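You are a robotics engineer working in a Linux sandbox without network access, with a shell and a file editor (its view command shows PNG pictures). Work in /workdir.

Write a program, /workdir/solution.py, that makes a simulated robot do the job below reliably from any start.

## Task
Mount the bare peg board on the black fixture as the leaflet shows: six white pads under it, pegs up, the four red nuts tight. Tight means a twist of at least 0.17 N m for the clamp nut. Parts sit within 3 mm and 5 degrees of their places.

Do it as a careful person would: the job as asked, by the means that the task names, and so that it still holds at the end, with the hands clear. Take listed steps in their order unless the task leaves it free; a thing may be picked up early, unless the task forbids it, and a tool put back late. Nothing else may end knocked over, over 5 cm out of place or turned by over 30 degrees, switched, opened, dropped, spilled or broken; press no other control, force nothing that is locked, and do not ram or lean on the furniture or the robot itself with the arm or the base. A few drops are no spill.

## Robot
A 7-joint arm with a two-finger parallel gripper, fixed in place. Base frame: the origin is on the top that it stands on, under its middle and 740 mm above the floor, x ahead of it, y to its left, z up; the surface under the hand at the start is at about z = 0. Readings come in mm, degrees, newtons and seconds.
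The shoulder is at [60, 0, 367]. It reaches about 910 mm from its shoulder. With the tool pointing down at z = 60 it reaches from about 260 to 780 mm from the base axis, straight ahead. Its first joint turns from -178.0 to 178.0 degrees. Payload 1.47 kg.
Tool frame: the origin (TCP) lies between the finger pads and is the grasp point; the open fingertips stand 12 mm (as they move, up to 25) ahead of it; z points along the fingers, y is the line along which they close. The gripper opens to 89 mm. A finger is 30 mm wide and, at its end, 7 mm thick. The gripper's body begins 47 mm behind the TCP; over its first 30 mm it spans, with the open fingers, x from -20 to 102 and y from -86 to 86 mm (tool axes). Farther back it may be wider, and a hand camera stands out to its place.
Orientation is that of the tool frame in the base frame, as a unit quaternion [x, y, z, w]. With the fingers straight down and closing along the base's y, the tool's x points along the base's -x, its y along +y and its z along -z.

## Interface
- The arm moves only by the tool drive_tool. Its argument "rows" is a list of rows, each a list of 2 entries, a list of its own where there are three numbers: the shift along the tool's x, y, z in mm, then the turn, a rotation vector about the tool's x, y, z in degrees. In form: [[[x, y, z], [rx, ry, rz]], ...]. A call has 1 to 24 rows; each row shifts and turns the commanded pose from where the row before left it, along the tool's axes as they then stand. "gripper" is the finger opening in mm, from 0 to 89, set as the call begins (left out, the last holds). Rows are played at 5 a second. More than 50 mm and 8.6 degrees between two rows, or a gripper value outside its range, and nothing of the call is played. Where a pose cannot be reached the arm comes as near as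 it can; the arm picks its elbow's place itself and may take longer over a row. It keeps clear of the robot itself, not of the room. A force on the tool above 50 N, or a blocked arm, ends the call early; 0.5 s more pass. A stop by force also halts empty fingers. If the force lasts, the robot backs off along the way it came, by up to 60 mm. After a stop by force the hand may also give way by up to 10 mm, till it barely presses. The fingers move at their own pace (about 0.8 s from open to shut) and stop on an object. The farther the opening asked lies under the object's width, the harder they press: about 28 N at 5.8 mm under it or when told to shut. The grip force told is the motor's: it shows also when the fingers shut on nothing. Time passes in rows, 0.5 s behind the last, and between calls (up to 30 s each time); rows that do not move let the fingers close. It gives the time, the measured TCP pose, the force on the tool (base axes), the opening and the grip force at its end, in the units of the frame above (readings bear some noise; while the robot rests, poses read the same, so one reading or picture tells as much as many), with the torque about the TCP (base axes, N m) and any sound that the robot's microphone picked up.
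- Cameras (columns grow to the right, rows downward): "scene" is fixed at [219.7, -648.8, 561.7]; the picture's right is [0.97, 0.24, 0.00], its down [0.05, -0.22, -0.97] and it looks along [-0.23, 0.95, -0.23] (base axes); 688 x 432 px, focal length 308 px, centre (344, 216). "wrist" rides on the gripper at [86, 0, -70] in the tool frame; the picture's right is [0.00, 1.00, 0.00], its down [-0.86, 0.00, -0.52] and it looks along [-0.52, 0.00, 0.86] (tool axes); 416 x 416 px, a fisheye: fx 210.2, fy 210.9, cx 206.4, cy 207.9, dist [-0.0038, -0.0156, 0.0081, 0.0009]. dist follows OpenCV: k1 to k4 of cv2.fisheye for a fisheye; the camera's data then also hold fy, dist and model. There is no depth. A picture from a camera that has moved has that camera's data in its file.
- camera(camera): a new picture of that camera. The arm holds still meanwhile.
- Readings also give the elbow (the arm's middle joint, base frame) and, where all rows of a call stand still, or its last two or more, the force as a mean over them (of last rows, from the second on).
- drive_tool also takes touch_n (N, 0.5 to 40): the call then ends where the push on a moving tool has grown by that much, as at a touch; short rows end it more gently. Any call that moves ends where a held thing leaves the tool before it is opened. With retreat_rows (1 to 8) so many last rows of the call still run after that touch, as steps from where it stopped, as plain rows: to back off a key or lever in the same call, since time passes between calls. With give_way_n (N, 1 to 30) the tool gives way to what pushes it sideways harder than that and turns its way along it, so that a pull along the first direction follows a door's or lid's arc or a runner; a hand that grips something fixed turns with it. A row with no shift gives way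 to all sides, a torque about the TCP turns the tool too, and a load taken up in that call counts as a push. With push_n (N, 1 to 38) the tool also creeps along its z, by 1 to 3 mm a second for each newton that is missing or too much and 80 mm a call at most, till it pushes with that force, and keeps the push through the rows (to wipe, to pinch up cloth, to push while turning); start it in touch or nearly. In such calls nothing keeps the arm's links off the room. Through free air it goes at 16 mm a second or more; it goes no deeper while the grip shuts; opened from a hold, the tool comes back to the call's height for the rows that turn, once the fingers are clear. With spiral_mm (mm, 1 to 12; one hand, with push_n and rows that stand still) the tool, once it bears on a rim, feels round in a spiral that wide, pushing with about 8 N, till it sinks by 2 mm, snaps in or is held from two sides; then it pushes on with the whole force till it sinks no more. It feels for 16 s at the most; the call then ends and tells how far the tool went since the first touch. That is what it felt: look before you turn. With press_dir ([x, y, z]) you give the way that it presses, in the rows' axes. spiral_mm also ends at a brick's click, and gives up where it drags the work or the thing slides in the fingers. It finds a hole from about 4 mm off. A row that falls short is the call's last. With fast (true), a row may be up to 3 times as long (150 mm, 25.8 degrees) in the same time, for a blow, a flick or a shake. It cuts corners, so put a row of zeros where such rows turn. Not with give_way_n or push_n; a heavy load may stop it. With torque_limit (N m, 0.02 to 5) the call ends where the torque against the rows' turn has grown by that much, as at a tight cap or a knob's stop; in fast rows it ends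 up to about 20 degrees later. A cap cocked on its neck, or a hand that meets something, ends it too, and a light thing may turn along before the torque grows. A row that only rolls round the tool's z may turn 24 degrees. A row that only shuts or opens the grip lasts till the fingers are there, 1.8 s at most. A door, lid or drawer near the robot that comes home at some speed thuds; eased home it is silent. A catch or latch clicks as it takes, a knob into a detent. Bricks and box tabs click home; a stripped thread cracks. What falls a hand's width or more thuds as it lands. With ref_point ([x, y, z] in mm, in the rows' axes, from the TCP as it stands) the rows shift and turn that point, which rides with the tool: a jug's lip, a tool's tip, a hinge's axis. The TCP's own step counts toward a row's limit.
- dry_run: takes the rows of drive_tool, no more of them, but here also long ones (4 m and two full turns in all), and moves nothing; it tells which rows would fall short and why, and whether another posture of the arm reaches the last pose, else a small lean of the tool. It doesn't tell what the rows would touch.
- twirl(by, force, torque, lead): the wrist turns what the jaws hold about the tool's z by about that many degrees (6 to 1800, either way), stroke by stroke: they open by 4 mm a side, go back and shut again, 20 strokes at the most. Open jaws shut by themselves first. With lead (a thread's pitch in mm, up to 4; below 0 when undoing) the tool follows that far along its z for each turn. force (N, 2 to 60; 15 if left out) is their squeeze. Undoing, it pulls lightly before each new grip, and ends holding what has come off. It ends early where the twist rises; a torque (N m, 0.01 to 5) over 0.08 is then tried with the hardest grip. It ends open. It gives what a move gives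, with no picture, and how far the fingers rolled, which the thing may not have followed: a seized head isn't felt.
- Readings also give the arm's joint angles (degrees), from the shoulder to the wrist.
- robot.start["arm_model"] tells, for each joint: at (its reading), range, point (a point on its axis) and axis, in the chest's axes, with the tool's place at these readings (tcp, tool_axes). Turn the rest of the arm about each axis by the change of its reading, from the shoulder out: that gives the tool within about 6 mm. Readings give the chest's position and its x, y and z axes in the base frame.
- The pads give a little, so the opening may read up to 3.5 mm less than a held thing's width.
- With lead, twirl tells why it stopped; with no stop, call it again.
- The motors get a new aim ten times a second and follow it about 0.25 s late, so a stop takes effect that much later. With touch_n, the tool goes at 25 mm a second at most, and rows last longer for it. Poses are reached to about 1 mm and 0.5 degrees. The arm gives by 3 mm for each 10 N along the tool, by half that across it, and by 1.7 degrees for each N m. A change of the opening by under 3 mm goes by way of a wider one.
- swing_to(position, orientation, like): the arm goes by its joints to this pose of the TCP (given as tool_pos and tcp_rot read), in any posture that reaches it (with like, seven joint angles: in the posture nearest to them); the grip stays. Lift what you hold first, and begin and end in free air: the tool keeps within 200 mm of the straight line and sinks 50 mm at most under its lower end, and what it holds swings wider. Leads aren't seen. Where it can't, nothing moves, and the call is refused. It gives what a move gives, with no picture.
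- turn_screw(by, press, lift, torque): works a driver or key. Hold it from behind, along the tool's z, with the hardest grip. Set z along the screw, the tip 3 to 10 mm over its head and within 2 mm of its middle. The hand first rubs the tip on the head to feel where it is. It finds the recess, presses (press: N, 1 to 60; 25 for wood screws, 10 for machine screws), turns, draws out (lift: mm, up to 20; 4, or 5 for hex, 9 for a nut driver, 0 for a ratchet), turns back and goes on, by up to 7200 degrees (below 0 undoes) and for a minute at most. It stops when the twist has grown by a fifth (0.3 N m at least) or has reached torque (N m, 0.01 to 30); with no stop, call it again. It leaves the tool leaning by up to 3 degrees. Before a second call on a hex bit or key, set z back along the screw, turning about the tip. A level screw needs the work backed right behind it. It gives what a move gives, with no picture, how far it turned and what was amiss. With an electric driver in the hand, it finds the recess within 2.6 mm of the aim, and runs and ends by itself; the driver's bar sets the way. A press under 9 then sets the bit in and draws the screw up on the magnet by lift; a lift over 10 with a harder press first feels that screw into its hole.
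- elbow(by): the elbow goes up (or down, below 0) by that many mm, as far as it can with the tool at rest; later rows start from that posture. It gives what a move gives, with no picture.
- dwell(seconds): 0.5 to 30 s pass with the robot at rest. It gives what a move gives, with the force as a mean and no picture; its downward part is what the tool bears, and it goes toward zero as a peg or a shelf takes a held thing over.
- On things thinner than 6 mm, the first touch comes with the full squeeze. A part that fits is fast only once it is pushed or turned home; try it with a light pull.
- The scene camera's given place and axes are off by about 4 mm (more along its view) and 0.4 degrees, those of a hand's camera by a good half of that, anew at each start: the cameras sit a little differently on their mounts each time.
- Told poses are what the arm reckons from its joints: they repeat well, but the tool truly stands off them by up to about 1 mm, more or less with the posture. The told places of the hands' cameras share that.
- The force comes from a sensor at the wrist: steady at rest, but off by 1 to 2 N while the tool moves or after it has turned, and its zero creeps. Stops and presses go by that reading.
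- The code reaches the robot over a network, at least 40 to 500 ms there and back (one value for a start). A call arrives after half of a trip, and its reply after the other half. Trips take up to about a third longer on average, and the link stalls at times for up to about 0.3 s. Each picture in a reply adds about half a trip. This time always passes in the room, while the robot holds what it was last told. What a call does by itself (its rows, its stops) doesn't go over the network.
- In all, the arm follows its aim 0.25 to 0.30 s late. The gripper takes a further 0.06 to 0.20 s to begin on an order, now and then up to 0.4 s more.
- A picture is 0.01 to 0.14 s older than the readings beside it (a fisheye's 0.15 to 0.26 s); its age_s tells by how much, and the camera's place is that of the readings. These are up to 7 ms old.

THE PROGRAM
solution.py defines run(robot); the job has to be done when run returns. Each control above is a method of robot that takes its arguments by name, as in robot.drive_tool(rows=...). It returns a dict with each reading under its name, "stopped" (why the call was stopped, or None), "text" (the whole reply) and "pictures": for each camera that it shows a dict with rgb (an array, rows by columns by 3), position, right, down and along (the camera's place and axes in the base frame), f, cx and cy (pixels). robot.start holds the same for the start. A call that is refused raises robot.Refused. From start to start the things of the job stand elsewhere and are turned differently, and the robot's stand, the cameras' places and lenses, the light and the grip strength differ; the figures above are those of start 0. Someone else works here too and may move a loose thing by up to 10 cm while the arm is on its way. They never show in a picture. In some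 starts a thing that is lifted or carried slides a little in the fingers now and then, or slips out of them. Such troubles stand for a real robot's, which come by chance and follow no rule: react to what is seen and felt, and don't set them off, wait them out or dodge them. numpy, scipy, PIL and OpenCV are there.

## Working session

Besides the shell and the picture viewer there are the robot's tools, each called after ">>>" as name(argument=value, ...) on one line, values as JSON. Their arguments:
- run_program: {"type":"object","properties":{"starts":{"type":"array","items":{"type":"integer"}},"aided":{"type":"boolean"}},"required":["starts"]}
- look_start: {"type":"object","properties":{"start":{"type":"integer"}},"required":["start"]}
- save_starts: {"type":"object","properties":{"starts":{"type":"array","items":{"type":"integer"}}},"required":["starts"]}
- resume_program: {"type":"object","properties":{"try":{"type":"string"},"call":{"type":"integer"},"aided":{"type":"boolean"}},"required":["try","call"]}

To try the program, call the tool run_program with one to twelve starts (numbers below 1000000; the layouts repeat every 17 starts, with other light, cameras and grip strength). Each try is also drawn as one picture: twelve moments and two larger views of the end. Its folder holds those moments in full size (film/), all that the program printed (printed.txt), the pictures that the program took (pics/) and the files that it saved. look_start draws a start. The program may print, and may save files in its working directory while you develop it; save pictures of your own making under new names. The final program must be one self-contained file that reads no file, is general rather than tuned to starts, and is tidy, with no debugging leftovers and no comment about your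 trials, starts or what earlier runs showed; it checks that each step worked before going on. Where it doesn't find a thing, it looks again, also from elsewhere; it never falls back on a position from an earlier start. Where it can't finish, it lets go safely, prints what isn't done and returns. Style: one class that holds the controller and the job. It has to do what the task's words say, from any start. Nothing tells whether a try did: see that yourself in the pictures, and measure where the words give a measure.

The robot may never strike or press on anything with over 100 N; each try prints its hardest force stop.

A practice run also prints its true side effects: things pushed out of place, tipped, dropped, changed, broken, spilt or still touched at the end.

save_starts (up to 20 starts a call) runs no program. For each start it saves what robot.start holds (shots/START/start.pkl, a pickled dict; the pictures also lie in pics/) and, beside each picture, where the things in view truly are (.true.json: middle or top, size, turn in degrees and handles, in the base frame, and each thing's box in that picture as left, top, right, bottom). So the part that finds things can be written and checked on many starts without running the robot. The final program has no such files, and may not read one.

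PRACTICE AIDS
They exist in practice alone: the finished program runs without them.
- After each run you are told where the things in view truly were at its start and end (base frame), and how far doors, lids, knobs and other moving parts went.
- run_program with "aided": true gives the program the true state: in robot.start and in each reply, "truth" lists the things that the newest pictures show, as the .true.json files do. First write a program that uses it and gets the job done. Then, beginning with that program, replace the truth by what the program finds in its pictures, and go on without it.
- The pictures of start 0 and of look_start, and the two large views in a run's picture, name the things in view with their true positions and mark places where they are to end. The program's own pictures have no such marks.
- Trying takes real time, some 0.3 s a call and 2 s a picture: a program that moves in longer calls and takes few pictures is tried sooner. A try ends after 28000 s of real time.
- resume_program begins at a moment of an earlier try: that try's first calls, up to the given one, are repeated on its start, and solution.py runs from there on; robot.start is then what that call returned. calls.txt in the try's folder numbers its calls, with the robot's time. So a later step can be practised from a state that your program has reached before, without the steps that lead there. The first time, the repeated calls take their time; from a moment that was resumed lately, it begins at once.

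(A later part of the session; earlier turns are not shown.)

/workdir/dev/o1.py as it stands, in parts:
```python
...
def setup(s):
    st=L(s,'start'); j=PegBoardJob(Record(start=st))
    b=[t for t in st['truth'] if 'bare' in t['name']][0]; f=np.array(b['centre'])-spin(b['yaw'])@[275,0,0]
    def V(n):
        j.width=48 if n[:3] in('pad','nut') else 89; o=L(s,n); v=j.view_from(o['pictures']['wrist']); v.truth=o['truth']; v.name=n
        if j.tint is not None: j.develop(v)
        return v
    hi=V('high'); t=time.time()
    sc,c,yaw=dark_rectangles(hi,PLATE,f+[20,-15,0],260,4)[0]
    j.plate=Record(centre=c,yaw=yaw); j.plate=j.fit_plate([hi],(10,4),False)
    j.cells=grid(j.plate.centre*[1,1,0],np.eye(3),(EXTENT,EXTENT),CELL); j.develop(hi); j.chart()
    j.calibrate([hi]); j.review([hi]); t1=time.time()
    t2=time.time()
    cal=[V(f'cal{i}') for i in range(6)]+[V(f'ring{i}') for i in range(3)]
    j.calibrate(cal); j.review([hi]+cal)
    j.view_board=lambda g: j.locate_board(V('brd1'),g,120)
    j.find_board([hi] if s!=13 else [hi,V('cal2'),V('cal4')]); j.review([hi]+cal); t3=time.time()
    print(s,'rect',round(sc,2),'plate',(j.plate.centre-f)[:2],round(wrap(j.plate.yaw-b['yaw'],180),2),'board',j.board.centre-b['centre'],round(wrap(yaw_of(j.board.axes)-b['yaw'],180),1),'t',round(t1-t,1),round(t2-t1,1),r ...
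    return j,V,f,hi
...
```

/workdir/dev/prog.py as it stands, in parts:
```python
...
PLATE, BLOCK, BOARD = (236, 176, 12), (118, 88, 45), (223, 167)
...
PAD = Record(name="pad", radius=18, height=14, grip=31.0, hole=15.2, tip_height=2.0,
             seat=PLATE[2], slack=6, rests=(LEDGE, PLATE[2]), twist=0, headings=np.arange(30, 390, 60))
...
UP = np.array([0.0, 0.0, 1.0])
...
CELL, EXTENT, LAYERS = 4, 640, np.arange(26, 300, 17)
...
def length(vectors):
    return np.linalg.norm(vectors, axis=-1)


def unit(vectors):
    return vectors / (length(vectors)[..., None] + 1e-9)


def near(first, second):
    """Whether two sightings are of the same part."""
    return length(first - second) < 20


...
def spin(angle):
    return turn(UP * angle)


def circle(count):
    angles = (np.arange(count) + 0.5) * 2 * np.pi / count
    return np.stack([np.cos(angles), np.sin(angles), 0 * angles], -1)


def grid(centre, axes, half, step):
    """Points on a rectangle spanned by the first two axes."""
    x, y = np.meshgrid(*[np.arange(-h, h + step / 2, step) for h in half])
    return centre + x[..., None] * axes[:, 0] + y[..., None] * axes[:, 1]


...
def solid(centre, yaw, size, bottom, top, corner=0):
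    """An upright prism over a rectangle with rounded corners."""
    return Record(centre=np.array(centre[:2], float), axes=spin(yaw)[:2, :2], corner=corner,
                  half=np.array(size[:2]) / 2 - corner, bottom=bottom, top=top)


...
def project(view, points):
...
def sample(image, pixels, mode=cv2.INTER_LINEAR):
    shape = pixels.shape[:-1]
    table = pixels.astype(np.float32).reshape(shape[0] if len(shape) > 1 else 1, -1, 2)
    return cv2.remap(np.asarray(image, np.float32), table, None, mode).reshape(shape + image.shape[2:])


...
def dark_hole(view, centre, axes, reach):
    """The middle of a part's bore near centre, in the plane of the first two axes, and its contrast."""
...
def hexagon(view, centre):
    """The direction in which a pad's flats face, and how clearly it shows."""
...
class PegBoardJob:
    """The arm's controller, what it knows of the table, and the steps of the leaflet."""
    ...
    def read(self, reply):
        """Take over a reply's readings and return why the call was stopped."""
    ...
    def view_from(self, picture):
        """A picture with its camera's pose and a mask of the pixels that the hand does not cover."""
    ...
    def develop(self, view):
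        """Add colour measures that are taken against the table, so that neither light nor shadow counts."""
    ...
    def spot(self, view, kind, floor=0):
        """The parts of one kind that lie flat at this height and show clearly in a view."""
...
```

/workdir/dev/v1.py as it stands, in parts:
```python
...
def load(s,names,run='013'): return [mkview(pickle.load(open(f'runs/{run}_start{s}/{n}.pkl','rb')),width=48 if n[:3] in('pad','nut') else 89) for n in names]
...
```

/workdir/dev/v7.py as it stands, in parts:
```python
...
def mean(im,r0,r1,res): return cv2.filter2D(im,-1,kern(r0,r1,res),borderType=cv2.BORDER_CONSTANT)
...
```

View /tmp/m.png

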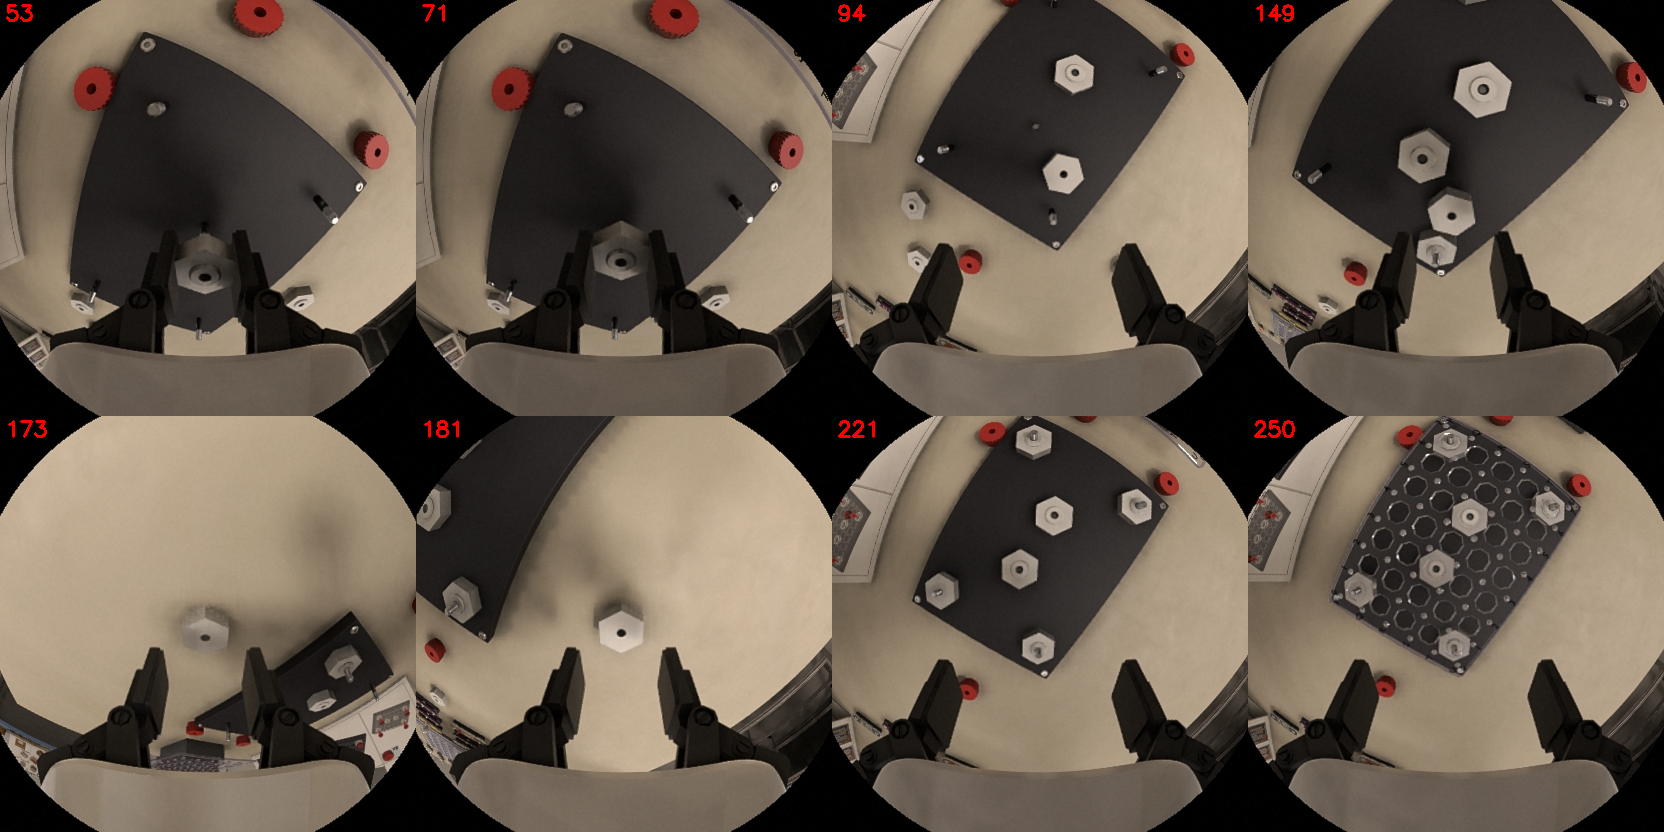

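```bash
cd /workdir; python - <<'E'
import pickle
for s in (1,15):
    L=pickle.load(open(f'runs/015_start{s}/log.pkl','rb'))
    for k,e in enumerate(L):
        if e[0]=='twirl': print(k,e[2]['text'],'\n',list(e[2].keys()),'\n')
E
cat runs/010_start3/printed.txt | cut -c1-260 | tail -40; cut -c1-150 runs/015_start15/printed.txt | grep -n "slip\|left\|None\|False\|locate_board\|fit_plate"
```

```text
264 time: 462.7
tool_pos: [594.8, 344.8, 62.3]
tcp_rot: [-0.254, 0.967, 0.004, 0.005]
ft_force: [0.0, 0.0, -0.7]
mean force: [-0.12, 0.2, -0.67]
moment: [0.01, 0.02, -0.01]
width: 37.5
grip_force: 0.1
joint angles: [53.7, 57.3, -27.9, 82.3, 32.4, 47.8, 165.5]
elbow: [241.0, 204.1, 485.9]
chest position: [0.0, -0.0, 367.0]
chest axes: [[1.0, 0.0, 0.0], [0.0, 1.0, 0.0], [0.0, 0.0, 1.0]]
fingers rolled: 1120.0
strokes: 7 
 ['stopped', 'text', 'time', 'tool_pos', 'tcp_rot', 'ft_force', 'mean force', 'moment', 'width', 'grip_force', 'joint angles', 'elbow', 'chest position', 'chest axes', 'fingers rolled', 'strokes', 'truth', 'pictures'] 

265 time: 523.7
tool_pos: [595.0, 345.2, 61.4]
tcp_rot: [-0.253, 0.967, 0.0, 0.01]
ft_force: [-0.3, -0.1, -0.4]
mean force: [-0.34, -0.13, -0.52]
moment: [0.03, -0.04, -0.02]
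width: 37.2
grip_force: 0.0
joint angles: [53.4, 57.0, -27.1, 82.8, 31.0, 46.6, 166.6]
elbow: [241.0, 203.1, 487.9]
chest position: [0.0, -0.0, 367.0]
chest axes: [[1.0, 0.0, 0.0], [0.0, 1.0, 0.0], [0.0, 0.0, 1.0]]
fingers rolled: 900.0
strokes: 6 
 ['stopped', 'text', 'time', 'tool_pos', 'tcp_rot', 'ft_force', 'mean force', 'moment', 'width', 'grip_force', 'joint angles', 'elbow', 'chest position', 'chest axes', 'fingers rolled', 'strokes', 'truth', 'pictures'] 

266 time: 547.0
tool_pos: [594.0, 345.4, 60.9]
tcp_rot: [0.852, -0.524, 0.004, -0.007]
ft_force: [-0.1, -0.1, 0.2]
mean force: [-0.05, -0.09, 0.24]
moment: [0.03, -0.02, 0.01]
width: 37.5
grip_force: 0.1
joint angles: [41.4, 53.4, -10.8, 83.7, 12.5, 43.2, 89.0]
elbow: [266.0, 167.9, 500.1]
chest position: [0.0, -0.0, 367.0]
chest axes: [[1.0, 0.0, 0.0], [0.0, 1.0, 0.0], [0.0, 0.0, 1.0]]
fingers rolled: 82.0
strokes: 3
stopped: the twist at the wrist rose to the torque asked for 
 ['stopped', 'text', 'time', 'tool_pos', 'tcp_rot', 'ft_force', 'mean force', 'moment', 'width', 'grip_force', 'joint angles', 'elbow', 'chest position', 'chest axes', 'fingers rolled', 'strokes', 'truth', 'pictures'] 

186 time: 371.2
tool_pos: [594.2, 295.6, 60.9]
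tcp_rot: [-0.249, 0.968, 0.001, 0.0]
ft_force: [0.6, 0.3, -0.5]
mean force: [0.58, 0.23, -0.5]
moment: [-0.08, 0.13, -0.03]
width: 35.2
grip_force: 0.1
joint angles: [51.2, 53.4, -27.4, 89.8, 31.8, 44.7, 161.4]
elbow: [243.9, 190.0, 503.8]
chest position: [0.0, -0.0, 366.9]
chest axes: [[1.0, 0.0, 0.0], [0.0, 1.0, 0.0], [0.0, 0.0, 1.0]]
fingers rolled: 1120.0
strokes: 7 
 ['stopped', 'text', 'time', 'tool_pos', 'tcp_rot', 'ft_force', 'mean force', 'moment', 'width', 'grip_force', 'joint angles', 'elbow', 'chest position', 'chest axes', 'fingers rolled', 'strokes', 'truth', 'pictures'] 

187 time: 448.9
tool_pos: [594.1, 295.8, 59.2]
tcp_rot: [0.751, -0.661, -0.001, -0.002]
ft_force: [0.3, 0.0, -0.5]
mean force: [0.32, -0.05, -0.45]
moment: [0.0, 0.05, -0.01]
width: 35.2
grip_force: 0.0
joint angles: [41.2, 50.3, -14.6, 90.8, 17.4, 41.0, 101.0]
elbow: [263.0, 160.2, 515.1]
chest position: [0.0, -0.0, 366.9]
chest axes: [[1.0, 0.0, 0.0], [0.0, 1.0, 0.0], [0.0, 0.0, 1.0]]
fingers rolled: 1044.0
strokes: 8
stopped: the twist at the wrist rose to the torque asked for 
 ['stopped', 'text', 'time', 'tool_pos', 'tcp_rot', 'ft_force', 'mean force', 'moment', 'width', 'grip_force', 'joint angles', 'elbow', 'chest position', 'chest axes', 'fingers rolled', 'strokes', 'truth', 'pictures'] 

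   fine 2 [ 0.2 -0.1  1.3]
   close t=239.4 p=[604.0, 313.8, 29.9] F=[-0.2, 0.0, -0.2] M=[0.0, -0.03, 0.0] w=23.2 g=21.5 stop=None ['mean force: [-0.21, -0.04, -0.26]', 'stops so far: 1, the hardest at 50 N']
   fine 2 [0.2 0.8 0.3]
   enter t=249.5 p=[493.6, 346.3, 64.3] F=[-0.3, -0.1, 0.0] M=[0.02, -0.04, 0.0] w=23.2 g=22.5 stop=None ['stops so far: 1, the hardest at 50 N']
[([338.0, 174.0, 8.0], -78.0, 0, [0.0, 16.0]), ([544.0, 278.0, 8.0], 126.0, 0, [0.0, 16.0]), ([185.0, 222.0, 8.0], 117.0, 0, [0.0, 16.0]), ([494.0, 346.0, 43.0], -92.0, 0, [35.0, 51.0])]
  twirl {'by': 900, 'force': 15, 'torque': 0.25, 'lead': 1.0} t=308.1 p=[493.4, 346.0, 61.8] F=[0.0, 0.0, -0.1] M=[0.0, -0.01, 0.0] w=35.7 g=0.1 stop=None 23.6 ['mean force: [-0.12, 0.07, -0.17]', 'stops so far: 1, the hardest at 50 N', 'fingers rolled: 900.0'
[([338.0, 174.0, 8.0], -78.0, 0, [0.0, 16.0]), ([544.0, 278.0, 8.0], 126.0, 0, [0.0, 16.0]), ([185.0, 222.0, 8.0], 117.0, 0, [0.0, 16.0]), ([494.0, 346.0, 38.0], 87.0, 0, [30.0, 46.0])]
  twirl {'by': 900, 'force': 15, 'torque': 0.25, 'lead': 1.0} t=367.0 p=[493.8, 346.6, 58.4] F=[-0.1, 0.2, 0.0] M=[-0.02, -0.01, 0.0] w=35.7 g=0.0 stop=None 25.5 ['mean force: [-0.11, 0.1, -0.07]', 'stops so far: 1, the hardest at 50 N', 'fingers rolled: 900.0
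[([338.0, 174.0, 8.0], -78.0, 0, [0.0, 16.0]), ([544.0, 278.0, 8.0], 126.0, 0, [0.0, 16.0]), ([185.0, 222.0, 8.0], 117.0, 0, [0.0, 16.0]), ([494.0, 346.0, 36.0], -94.0, 0, [28.0, 44.0])]
  twirl {'by': 900, 'force': 15, 'torque': 0.25, 'lead': 1.0} t=411.4 p=[494.0, 346.7, 56.1] F=[0.0, 0.2, -0.3] M=[-0.01, 0.01, -0.01] w=35.7 g=0.1 stop=the twist at the wrist rose to the torqu 33.5 ['mean force: [-0.01, -0.06, 0.04]', 'stops so far: 1, the ha
[([338.0, 174.0, 8.0], -78.0, 0, [0.0, 16.0]), ([544.0, 278.0, 8.0], 126.0, 0, [0.0, 16.0]), ([185.0, 222.0, 8.0], 117.0, 0, [0.0, 16.0]), ([494.0, 346.0, 34.0], 77.0, 0, [26.0, 42.0])]
    t=413.0 p=[493.6, 346.6, 95.8] F=[0.2, 0.1, 0.0] M=[-0.02, 0.04, 0.0] w=35.7 g=0.0 stop=None ['stops so far: 1, the hardest at 50 N']
   fine 2 [0.6 0.5 0.8]
   close t=420.7 p=[184.8, 222.0, 29.7] F=[-0.3, 0.1, 0.1] M=[0.0, -0.04, 0.0] w=23.2 g=21.5 stop=None ['mean force: [-0.34, 0.03, -0.05]', 'stops so far: 1, the hardest at 50 N']
   fine 1 [ 0.2  0.  -0.4]
   enter t=429.2 p=[326.4, 233.9, 67.5] F=[-0.4, 0.1, -0.4] M=[0.02, 0.05, 0.0] w=23.2 g=22.0 stop=stopped in row 10: the force on the tool ['stops so far: 1, the hardest at 50 N']
[([338.0, 174.0, 8.0], -78.0, 0, [0.0, 16.0]), ([544.0, 278.0, 8.0], 126.0, 0, [0.0, 16.0]), ([327.0, 234.0, 46.0], 87.0, 0, [38.0, 54.0]), ([494.0, 346.0, 34.0], 77.0, 0, [26.0, 42.0])]
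   spiral t=446.7 p=[325.4, 234.1, 61.5] F=[10.2, -0.5, 0.8] M=[0.02, -0.15, 0.02] w=23.2 g=21.7 stop=None ['mean force: [0.5, -0.23, 7.04]', 'the tool went since the first touch: [-0.6, 0.0, -0.8]', 'stops so far: 1, the hardest at 50 N']
[([338.0, 174.0, 8.0], -78.0, 0, [0.0, 16.0]), ([544.0, 278.0, 8.0], 126.0, 0, [0.0, 16.0]), ([326.0, 234.0, 40.0], 86.0, 0, [32.0, 48.0]), ([494.0, 346.0, 34.0], 77.0, 0, [26.0, 42.0])]
  twirl {'by': 900, 'force': 15, 'torque': 0.25, 'lead': 1.0} t=496.8 p=[326.0, 234.0, 59.9] F=[-2.1, 0.5, -1.5] M=[-0.07, -0.33, 0.0] w=35.7 g=0.1 stop=None 172.3 ['mean force: [-2.7, 0.34, -2.03]', 'stops so far: 1, the hardest at 50 N', 'fingers rolled: 900
[([338.0, 174.0, 8.0], -78.0, 0, [0.0, 16.0]), ([544.0, 278.0, 8.0], 126.0, 0, [0.0, 16.0]), ([326.0, 234.0, 38.0], -94.0, 0, [30.0, 46.0]), ([494.0, 346.0, 34.0], 77.0, 0, [26.0, 42.0])]
  twirl {'by': 900, 'force': 15, 'torque': 0.25, 'lead': 1.0} t=557.1 p=[325.6, 234.1, 57.3] F=[-2.3, 0.4, -1.7] M=[-0.05, -0.36, 0.0] w=35.7 g=0.0 stop=None 169.7 ['mean force: [-2.3, 0.42, -1.6]', 'stops so far: 1, the hardest at 50 N', 'fingers rolled: 900.
[([338.0, 174.0, 8.0], -78.0, 0, [0.0, 16.0]), ([544.0, 278.0, 8.0], 126.0, 0, [0.0, 16.0]), ([326.0, 234.0, 35.0], 85.0, 0, [27.0, 43.0]), ([494.0, 346.0, 34.0], 77.0, 0, [26.0, 42.0])]
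  twirl {'by': 900, 'force': 15, 'torque': 0.25, 'lead': 1.0} t=599.4 p=[324.9, 233.8, 56.0] F=[-0.1, 0.1, -0.1] M=[0.0, -0.02, 0.0] w=35.7 g=0.1 stop=the twist at the wrist rose to the torqu 44.9 ['mean force: [0.3, -0.15, -0.27]', 'stops so far: 1, the harde
[([338.0, 174.0, 8.0], -78.0, 0, [0.0, 16.0]), ([544.0, 278.0, 8.0], 126.0, 0, [0.0, 16.0]), ([326.0, 234.0, 34.0], 64.0, 0, [26.0, 42.0]), ([494.0, 346.0, 34.0], 77.0, 0, [26.0, 42.0])]
    t=601.0 p=[324.7, 234.0, 95.9] F=[-0.1, -0.8, -0.3] M=[0.13, -0.02, 0.0] w=35.7 g=0.1 stop=None ['stops so far: 1, the hardest at 50 N']
5:<fit_plate plate [513.9 243.   12. ] 0.20 mount [ 0.  0. -0.] [ 0. -0. -0.] 
11:<fit_plate plate [511.3 240.   12. ] -0.09 mount [ 3.4  4.7 -5.8] [-2. -4.  2.] 
12:<review None 
25:<fit_plate plate [511.  239.6  12. ] 0.00 mount [1.6 2.4 0.5] [-2. -2.  0.] 
26:<review None 
29:<locate_board True board [785.9 239.3  46.7] [-0.1  0.2  0. ] 0.76
30:<review None p(381,70) n(578,361) p(480,101) p(365,278) n(423,134) n(555,116) p(381,-3) n(281,207)
165:<locate_board True board [785.9 239.4  46.6] [-0.1  0.   0.1] 0.76
170:<locate_board True board [786.  239.2  47.3] [-0.   0.2 -0. ] 0.71
179:<locate_board True board [511.4 239.3  62. ] [ 0.3 -0.1  0.2] 0.80
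180:<fit_plate plate [510.7 239.6  12. ] 0.07 mount [1.6 2.4 0.5] [-2. -2.  0.] 
184:<locate_board True board [511.4 239.4  49.3] [ 0.3 -0.1  0.2] 0.83
185:<fit_plate plate [511.  239.1  12. ] 0.06 mount [1.6 2.4 0.5] [-2. -2.  0.] 
195:<locate_board True board [510.8 239.   25.6] [ 0.  -0.  -0.2] 0.97
197:<fit_plate None 
219:<tighten False 
```

```bash
cd /workdir; cat > dev/rp.py <<'E'
"""Rebuild views from a logged try."""
import sys,pickle,glob,os,re; sys.path.insert(0,'dev')
import numpy as np, cv2
from prog import *
np.set_printoptions(precision=2,suppress=True,linewidth=200)
def load(folder):
    L=pickle.load(open(f'{folder}/log.pkl','rb')); j=PegBoardJob(Record(start=L[0][2]))
    txt=open(f'{folder}/printed.txt').read()
    m=re.findall(r'<fit_plate plate \[(.*?)\] (\S+) mount \[(.*?)\] \[(.*?)\]',txt)[2]
    f=lambda s: np.array(s.split(),float)
    j.mount=np.r_[f(m[2]),f(m[3])/10]; j.plate=Record(centre=f(m[0]),yaw=float(m[1]),mount=j.mount)
    b=[t for t in L[0][2].get('truth',[]) if 'bare' in t['name']]
    c=j.plate.centre+spin(j.plate.yaw)@[275,0,0] if not b else np.array(b[0]['centre'])
    j.board=Record(centre=np.r_[c[:2],47.],axes=spin(j.plate.yaw)); j.block=solid(c,j.plate.yaw,np.add(BLOCK,2),0,45)
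    j.cells=grid(j.plate.centre*[1,1,0],np.eye(3),(EXTENT,EXTENT),CELL)
    cams=[k for k,e in enumerate(L) if e[0]=='camera' and 'wrist' in e[2]['pictures']]
    def V(k):
        j.read(L[k-1][2]); v=j.view_from(L[k][2]['pictures']['wrist']); j.develop(v); v.truth=L[k][2].get('truth',[]); v.k=k
        return v
    V(cams[0])
    return j,L,cams,V
E
cat > dev/b1.py <<'E'
exec(open('dev/rp.py').read())
import o1
tiles=[];S=[]
def tile(v,p,label):
    c=p.foot+14*UP; d=unit((v.eye-c)*[1,1,0]); ax=np.column_stack([np.cross(UP,d),d,UP])
    im=sample(v.grey,project(v,grid(c,ax,(22,22),0.4)),cv2.INTER_CUBIC); im=np.uint8(np.clip(im/np.percentile(im[35:75,35:75],90)*400-170,0,255))
    im=cv2.cvtColor(im,cv2.COLOR_GRAY2BGR); cv2.putText(im,label,(2,10),0,0.35,(0,0,255),1); tiles.append(im); S.append((v,p,label))
for f in ('runs/015_start1','runs/015_start15'):
    j,L,cams,V=load(f)
    for k in cams:
        v=V(k)
        for fl in (0,12):
            for p in j.spot(v,PAD,fl):
                t=[t for t in v.truth if 'pad' in t['name'] and length(np.array(t['centre'][:2])-p.foot[:2])<6]
                if p.range<175 and t: tile(v,p,f"{k} {'UP' if t[0]['tilt']<90 else 'DOWN'} {p.range:.0f}")
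for s in [0,2,4,5,6,7,8,9,13,14]:
    j,V,f,hi=o1.setup(s)
    for n in sorted(glob.glob(f'runs/013_start{s}/pad*.pkl')):
        v=V(os.path.basename(n)[:-4])
        for p in j.spot(v,PAD):
            if p.range<175: tile(v,p,f's{s} UP {p.range:.0f}')
while len(tiles)%14: tiles.append(tiles[0]*0)
cv2.imwrite('/tmp/m.png',np.vstack([np.hstack(tiles[i:i+14]) for i in range(0,len(tiles),14)]))
pickle.dump([(Record(picture={a:b for a,b in v.picture.items() if a!='rgb'},eye=v.eye,axes=v.axes,grey=v.grey),p.foot,l) for v,p,l in S],open('dev/boss.pkl','wb'))
E
sed -i 's/^    j.calibrate(\[hi\]); j.review/    j.unseen=np.ones(j.cells.shape[:2],bool); j.calibrate([hi]); j.review/' dev/o1.py; python dev/b1.py
```

```text
0 rect 0.83 plate [-1.16 -0.73] 0.08 board [-0.84 -0.89  0.2 ] 0.0 t 0.3 0.0 11.4 10
2 rect 0.85 plate [ 0.49 -0.2 ] -0.15 board [ 0.21 -0.57  0.8 ] -0.2 t 0.4 0.0 24.3 9
4 rect 0.88 plate [0.41 1.13] 0.11 board [-0.29  0.67  0.33] 0.1 t 0.4 0.0 45.2 10
5 rect 0.83 plate [ 0.29 -0.79] -0.39 board [ 0.52 -0.92  1.45] -0.4 t 0.4 0.0 16.8 9
6 rect 0.78 plate [-1.44  0.45] 0.07 board [-0.89  0.41  1.5 ] 0.1 t 0.3 0.0 35.6 10
7 rect 0.77 plate [-0.62  0.71] -0.04 board [-0.89  0.74  0.03] -0.1 t 0.3 0.0 14.7 10
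8 rect 0.85 plate [1.04 0.75] -0.12 board [1.51 0.25 0.76] -0.1 t 0.3 0.0 27.7 9
9 rect 0.86 plate [-0.22 -0.15] -0.02 board [-0.24 -0.45  0.86] -0.0 t 0.3 0.0 31.8 10
13 rect 0.78 plate [-0.63 -0.51] 0.01 board [-0.5  -0.24  0.65] 0.2 t 0.3 0.0 16.7 8
14 rect 0.84 plate [-1.89  0.31] -0.08 board [-1.54 -0.01  0.5 ] -0.1 t 0.3 0.0 28.7 10
```

View /tmp/m.png

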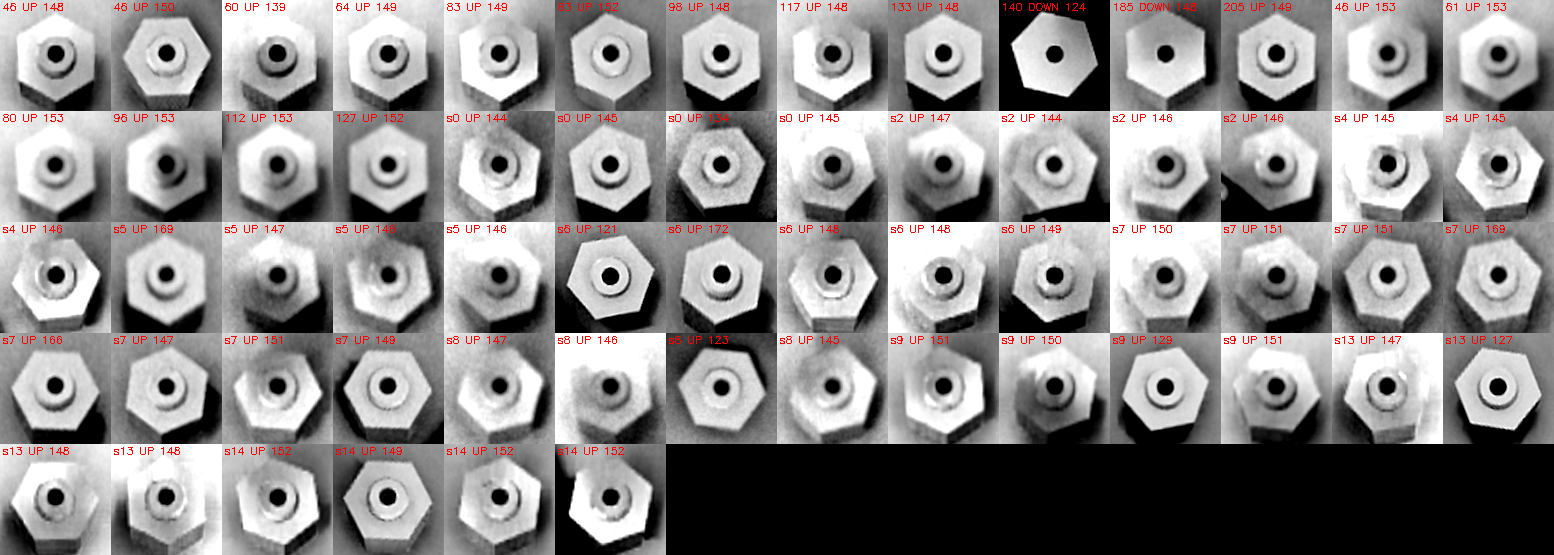

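```bash
cd /workdir; cat > dev/b2.py <<'E'
exec(open('dev/rp.py').read())
S=pickle.load(open('dev/boss.pkl','rb'))
j,L,cams,V=load('runs/015_start1')
for k in cams:
    v=V(k)
    for t in v.truth:
        if t['tilt']>90:
            c=np.array(t['centre'])+[0.3,-1.3,7]
            if length(v.eye-c)<200 and sample(v.valid,project(v,c+circle(8)*14)).min()>0.9:
                h,con=dark_hole(v,c+1.2*UP,np.eye(3),4)
                S.append((v,h-15.2*UP,f'{k} DOWN {length(v.eye-c):.0f} con {con:.2f} hex {hexagon(v,h-3.2*UP)[1]:.3f} spot {sum(near(p.foot[:2],c[:2]) for fl in (0,12) for p in j.spot(v,PAD,fl))}'))
def boss(view,foot):
    centre=foot+PAD.hole*UP
    toward=circle(36); toward=toward[toward@unit((view.eye-centre)*[1,1,0])>0.5]
    radii=np.arange(5.5,14,0.5)
    prof=np.log(sample(view.grey,project(view,centre+toward[:,None]*radii[:,None]),cv2.INTER_CUBIC)+8).mean(0)
    dip=(prof[:-8]+prof[8:])/2-prof[4:-4]
    rise=(np.maximum.accumulate(prof[::-1])[::-1]-prof)[3:10].max()
    return dip.max(),rise,radii[4+dip.argmax()]
R=[(boss(v,f),l) for v,f,l in S]
for r,l in sorted(R,key=lambda x:x[0][0]): print(np.array(r)*[100,100,1],l)
E
python dev/b2.py
```

```text
[-0.02  3.48  8.5 ] 140 DOWN 124
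[0.01 3.68 8.5 ] 140 DOWN 125 con 0.78 hex 0.050 spot 1
[0.2  4.01 9.5 ] 185 DOWN 148
[0.23 0.05 9.5 ] 117 DOWN 187 con 0.52 hex 0.027 spot 1
[0.25 0.1  9.  ] 94 DOWN 177 con 0.78 hex 0.106 spot 1
[0.25 4.05 9.5 ] 185 DOWN 149 con 0.69 hex 0.017 spot 1
[ 0.44  9.3  10.  ] 173 DOWN 143 con 0.57 hex 0.012 spot 0
[ 0.5  0.  11.5] 181 DOWN 149 con 0.78 hex 0.011 spot 0
[ 0.52  0.76 11.5 ] 113 DOWN 192 con 0.74 hex 0.073 spot 1
[ 0.75  0.   11.5 ] 149 DOWN 149 con 0.78 hex 0.010 spot 0
[ 1.24  0.   11.5 ] 153 DOWN 150 con 0.78 hex 0.012 spot 0
[4.52 5.6  9.  ] s8 UP 123
[ 6.31 12.02  9.  ] s8 UP 147
[ 6.9  11.22  9.  ] s7 UP 151
[ 8.07 11.18  9.  ] s5 UP 146
[ 9.26 15.28  9.  ] s0 UP 144
[ 9.99 13.99  9.5 ] s9 UP 151
[10.84 14.71  9.5 ] s4 UP 145
[11.17 18.35  8.5 ] 112 UP 153
[11.4 16.4  9. ] s8 UP 145
[11.44 15.86  9.  ] s14 UP 152
[11.79 13.17  9.  ] 83 UP 152
[12.52 15.54  9.  ] s2 UP 144
[12.93 13.47  9.  ] s13 UP 148
[13.33 14.77  8.5 ] s2 UP 147
[13.4  15.32  9.  ] s7 UP 151
[13.99 22.65  8.5 ] s14 UP 152
[14.05 15.23  9.  ] s14 UP 152
[14.19 15.41  8.5 ] s13 UP 148
[15.43 15.26  9.5 ] s7 UP 169
[16.45 16.93  9.  ] s13 UP 147
[16.66 19.55  9.  ] 46 UP 150
[17.02 26.7   8.5 ] s8 UP 146
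[17.07 17.07  8.5 ] s5 UP 147
[17.19 30.55  8.  ] 96 UP 153
[17.21 16.53  9.5 ] s6 UP 148
[18.08 27.99  9.  ] s4 UP 146
[18.09 18.27  9.  ] s14 UP 149
[18.17 20.31  9.  ] s7 UP 149
[18.47 25.87  8.5 ] s2 UP 146
[18.55 26.35  9.  ] s0 UP 145
[18.7  25.79  8.5 ] s7 UP 150
[18.99 20.93  8.5 ] s2 UP 146
[19.93 21.36  9.  ] s9 UP 150
[20.09 31.6   8.  ] s5 UP 146
[20.62 26.34  8.5 ] 80 UP 153
[21.29 20.49  8.5 ] s0 UP 134
[21.82 23.32  8.5 ] s7 UP 147
[22.03 35.88  8.5 ] 117 UP 148
[22.8  31.82  8.  ] 46 UP 153
[23.93 26.87  8.5 ] s7 UP 151
[24.03 28.47  8.5 ] s6 UP 148
[26.85 35.04  9.  ] s5 UP 169
[27.71 31.98  8.5 ] 61 UP 153
[27.97 37.79  8.5 ] 83 UP 149
[28.84 31.97  9.  ] s6 UP 149
[30.01 38.76  8.5 ] s4 UP 145
[31.4  35.18  8.5 ] 127 UP 152
[31.65 37.53  9.  ] s6 UP 172
[33.25 39.47  9.  ] s7 UP 166
[33.45 35.58  8.5 ] 46 UP 148
[33.93 36.2   8.5 ] 64 UP 149
[34.15 36.6   8.5 ] s9 UP 151
[38.11 38.16  8.5 ] 205 UP 149
[40.17 41.71  7.5 ] s6 UP 121
[42.63 42.73  8.  ] s9 UP 129
[42.83 43.51  8.  ] s13 UP 127
[42.89 43.06  8.5 ] 133 UP 148
[43.86 44.74  8.5 ] 98 UP 148
[45.8  54.18  8.5 ] 60 UP 139
[46.65 48.64  8.5 ] s0 UP 145
```

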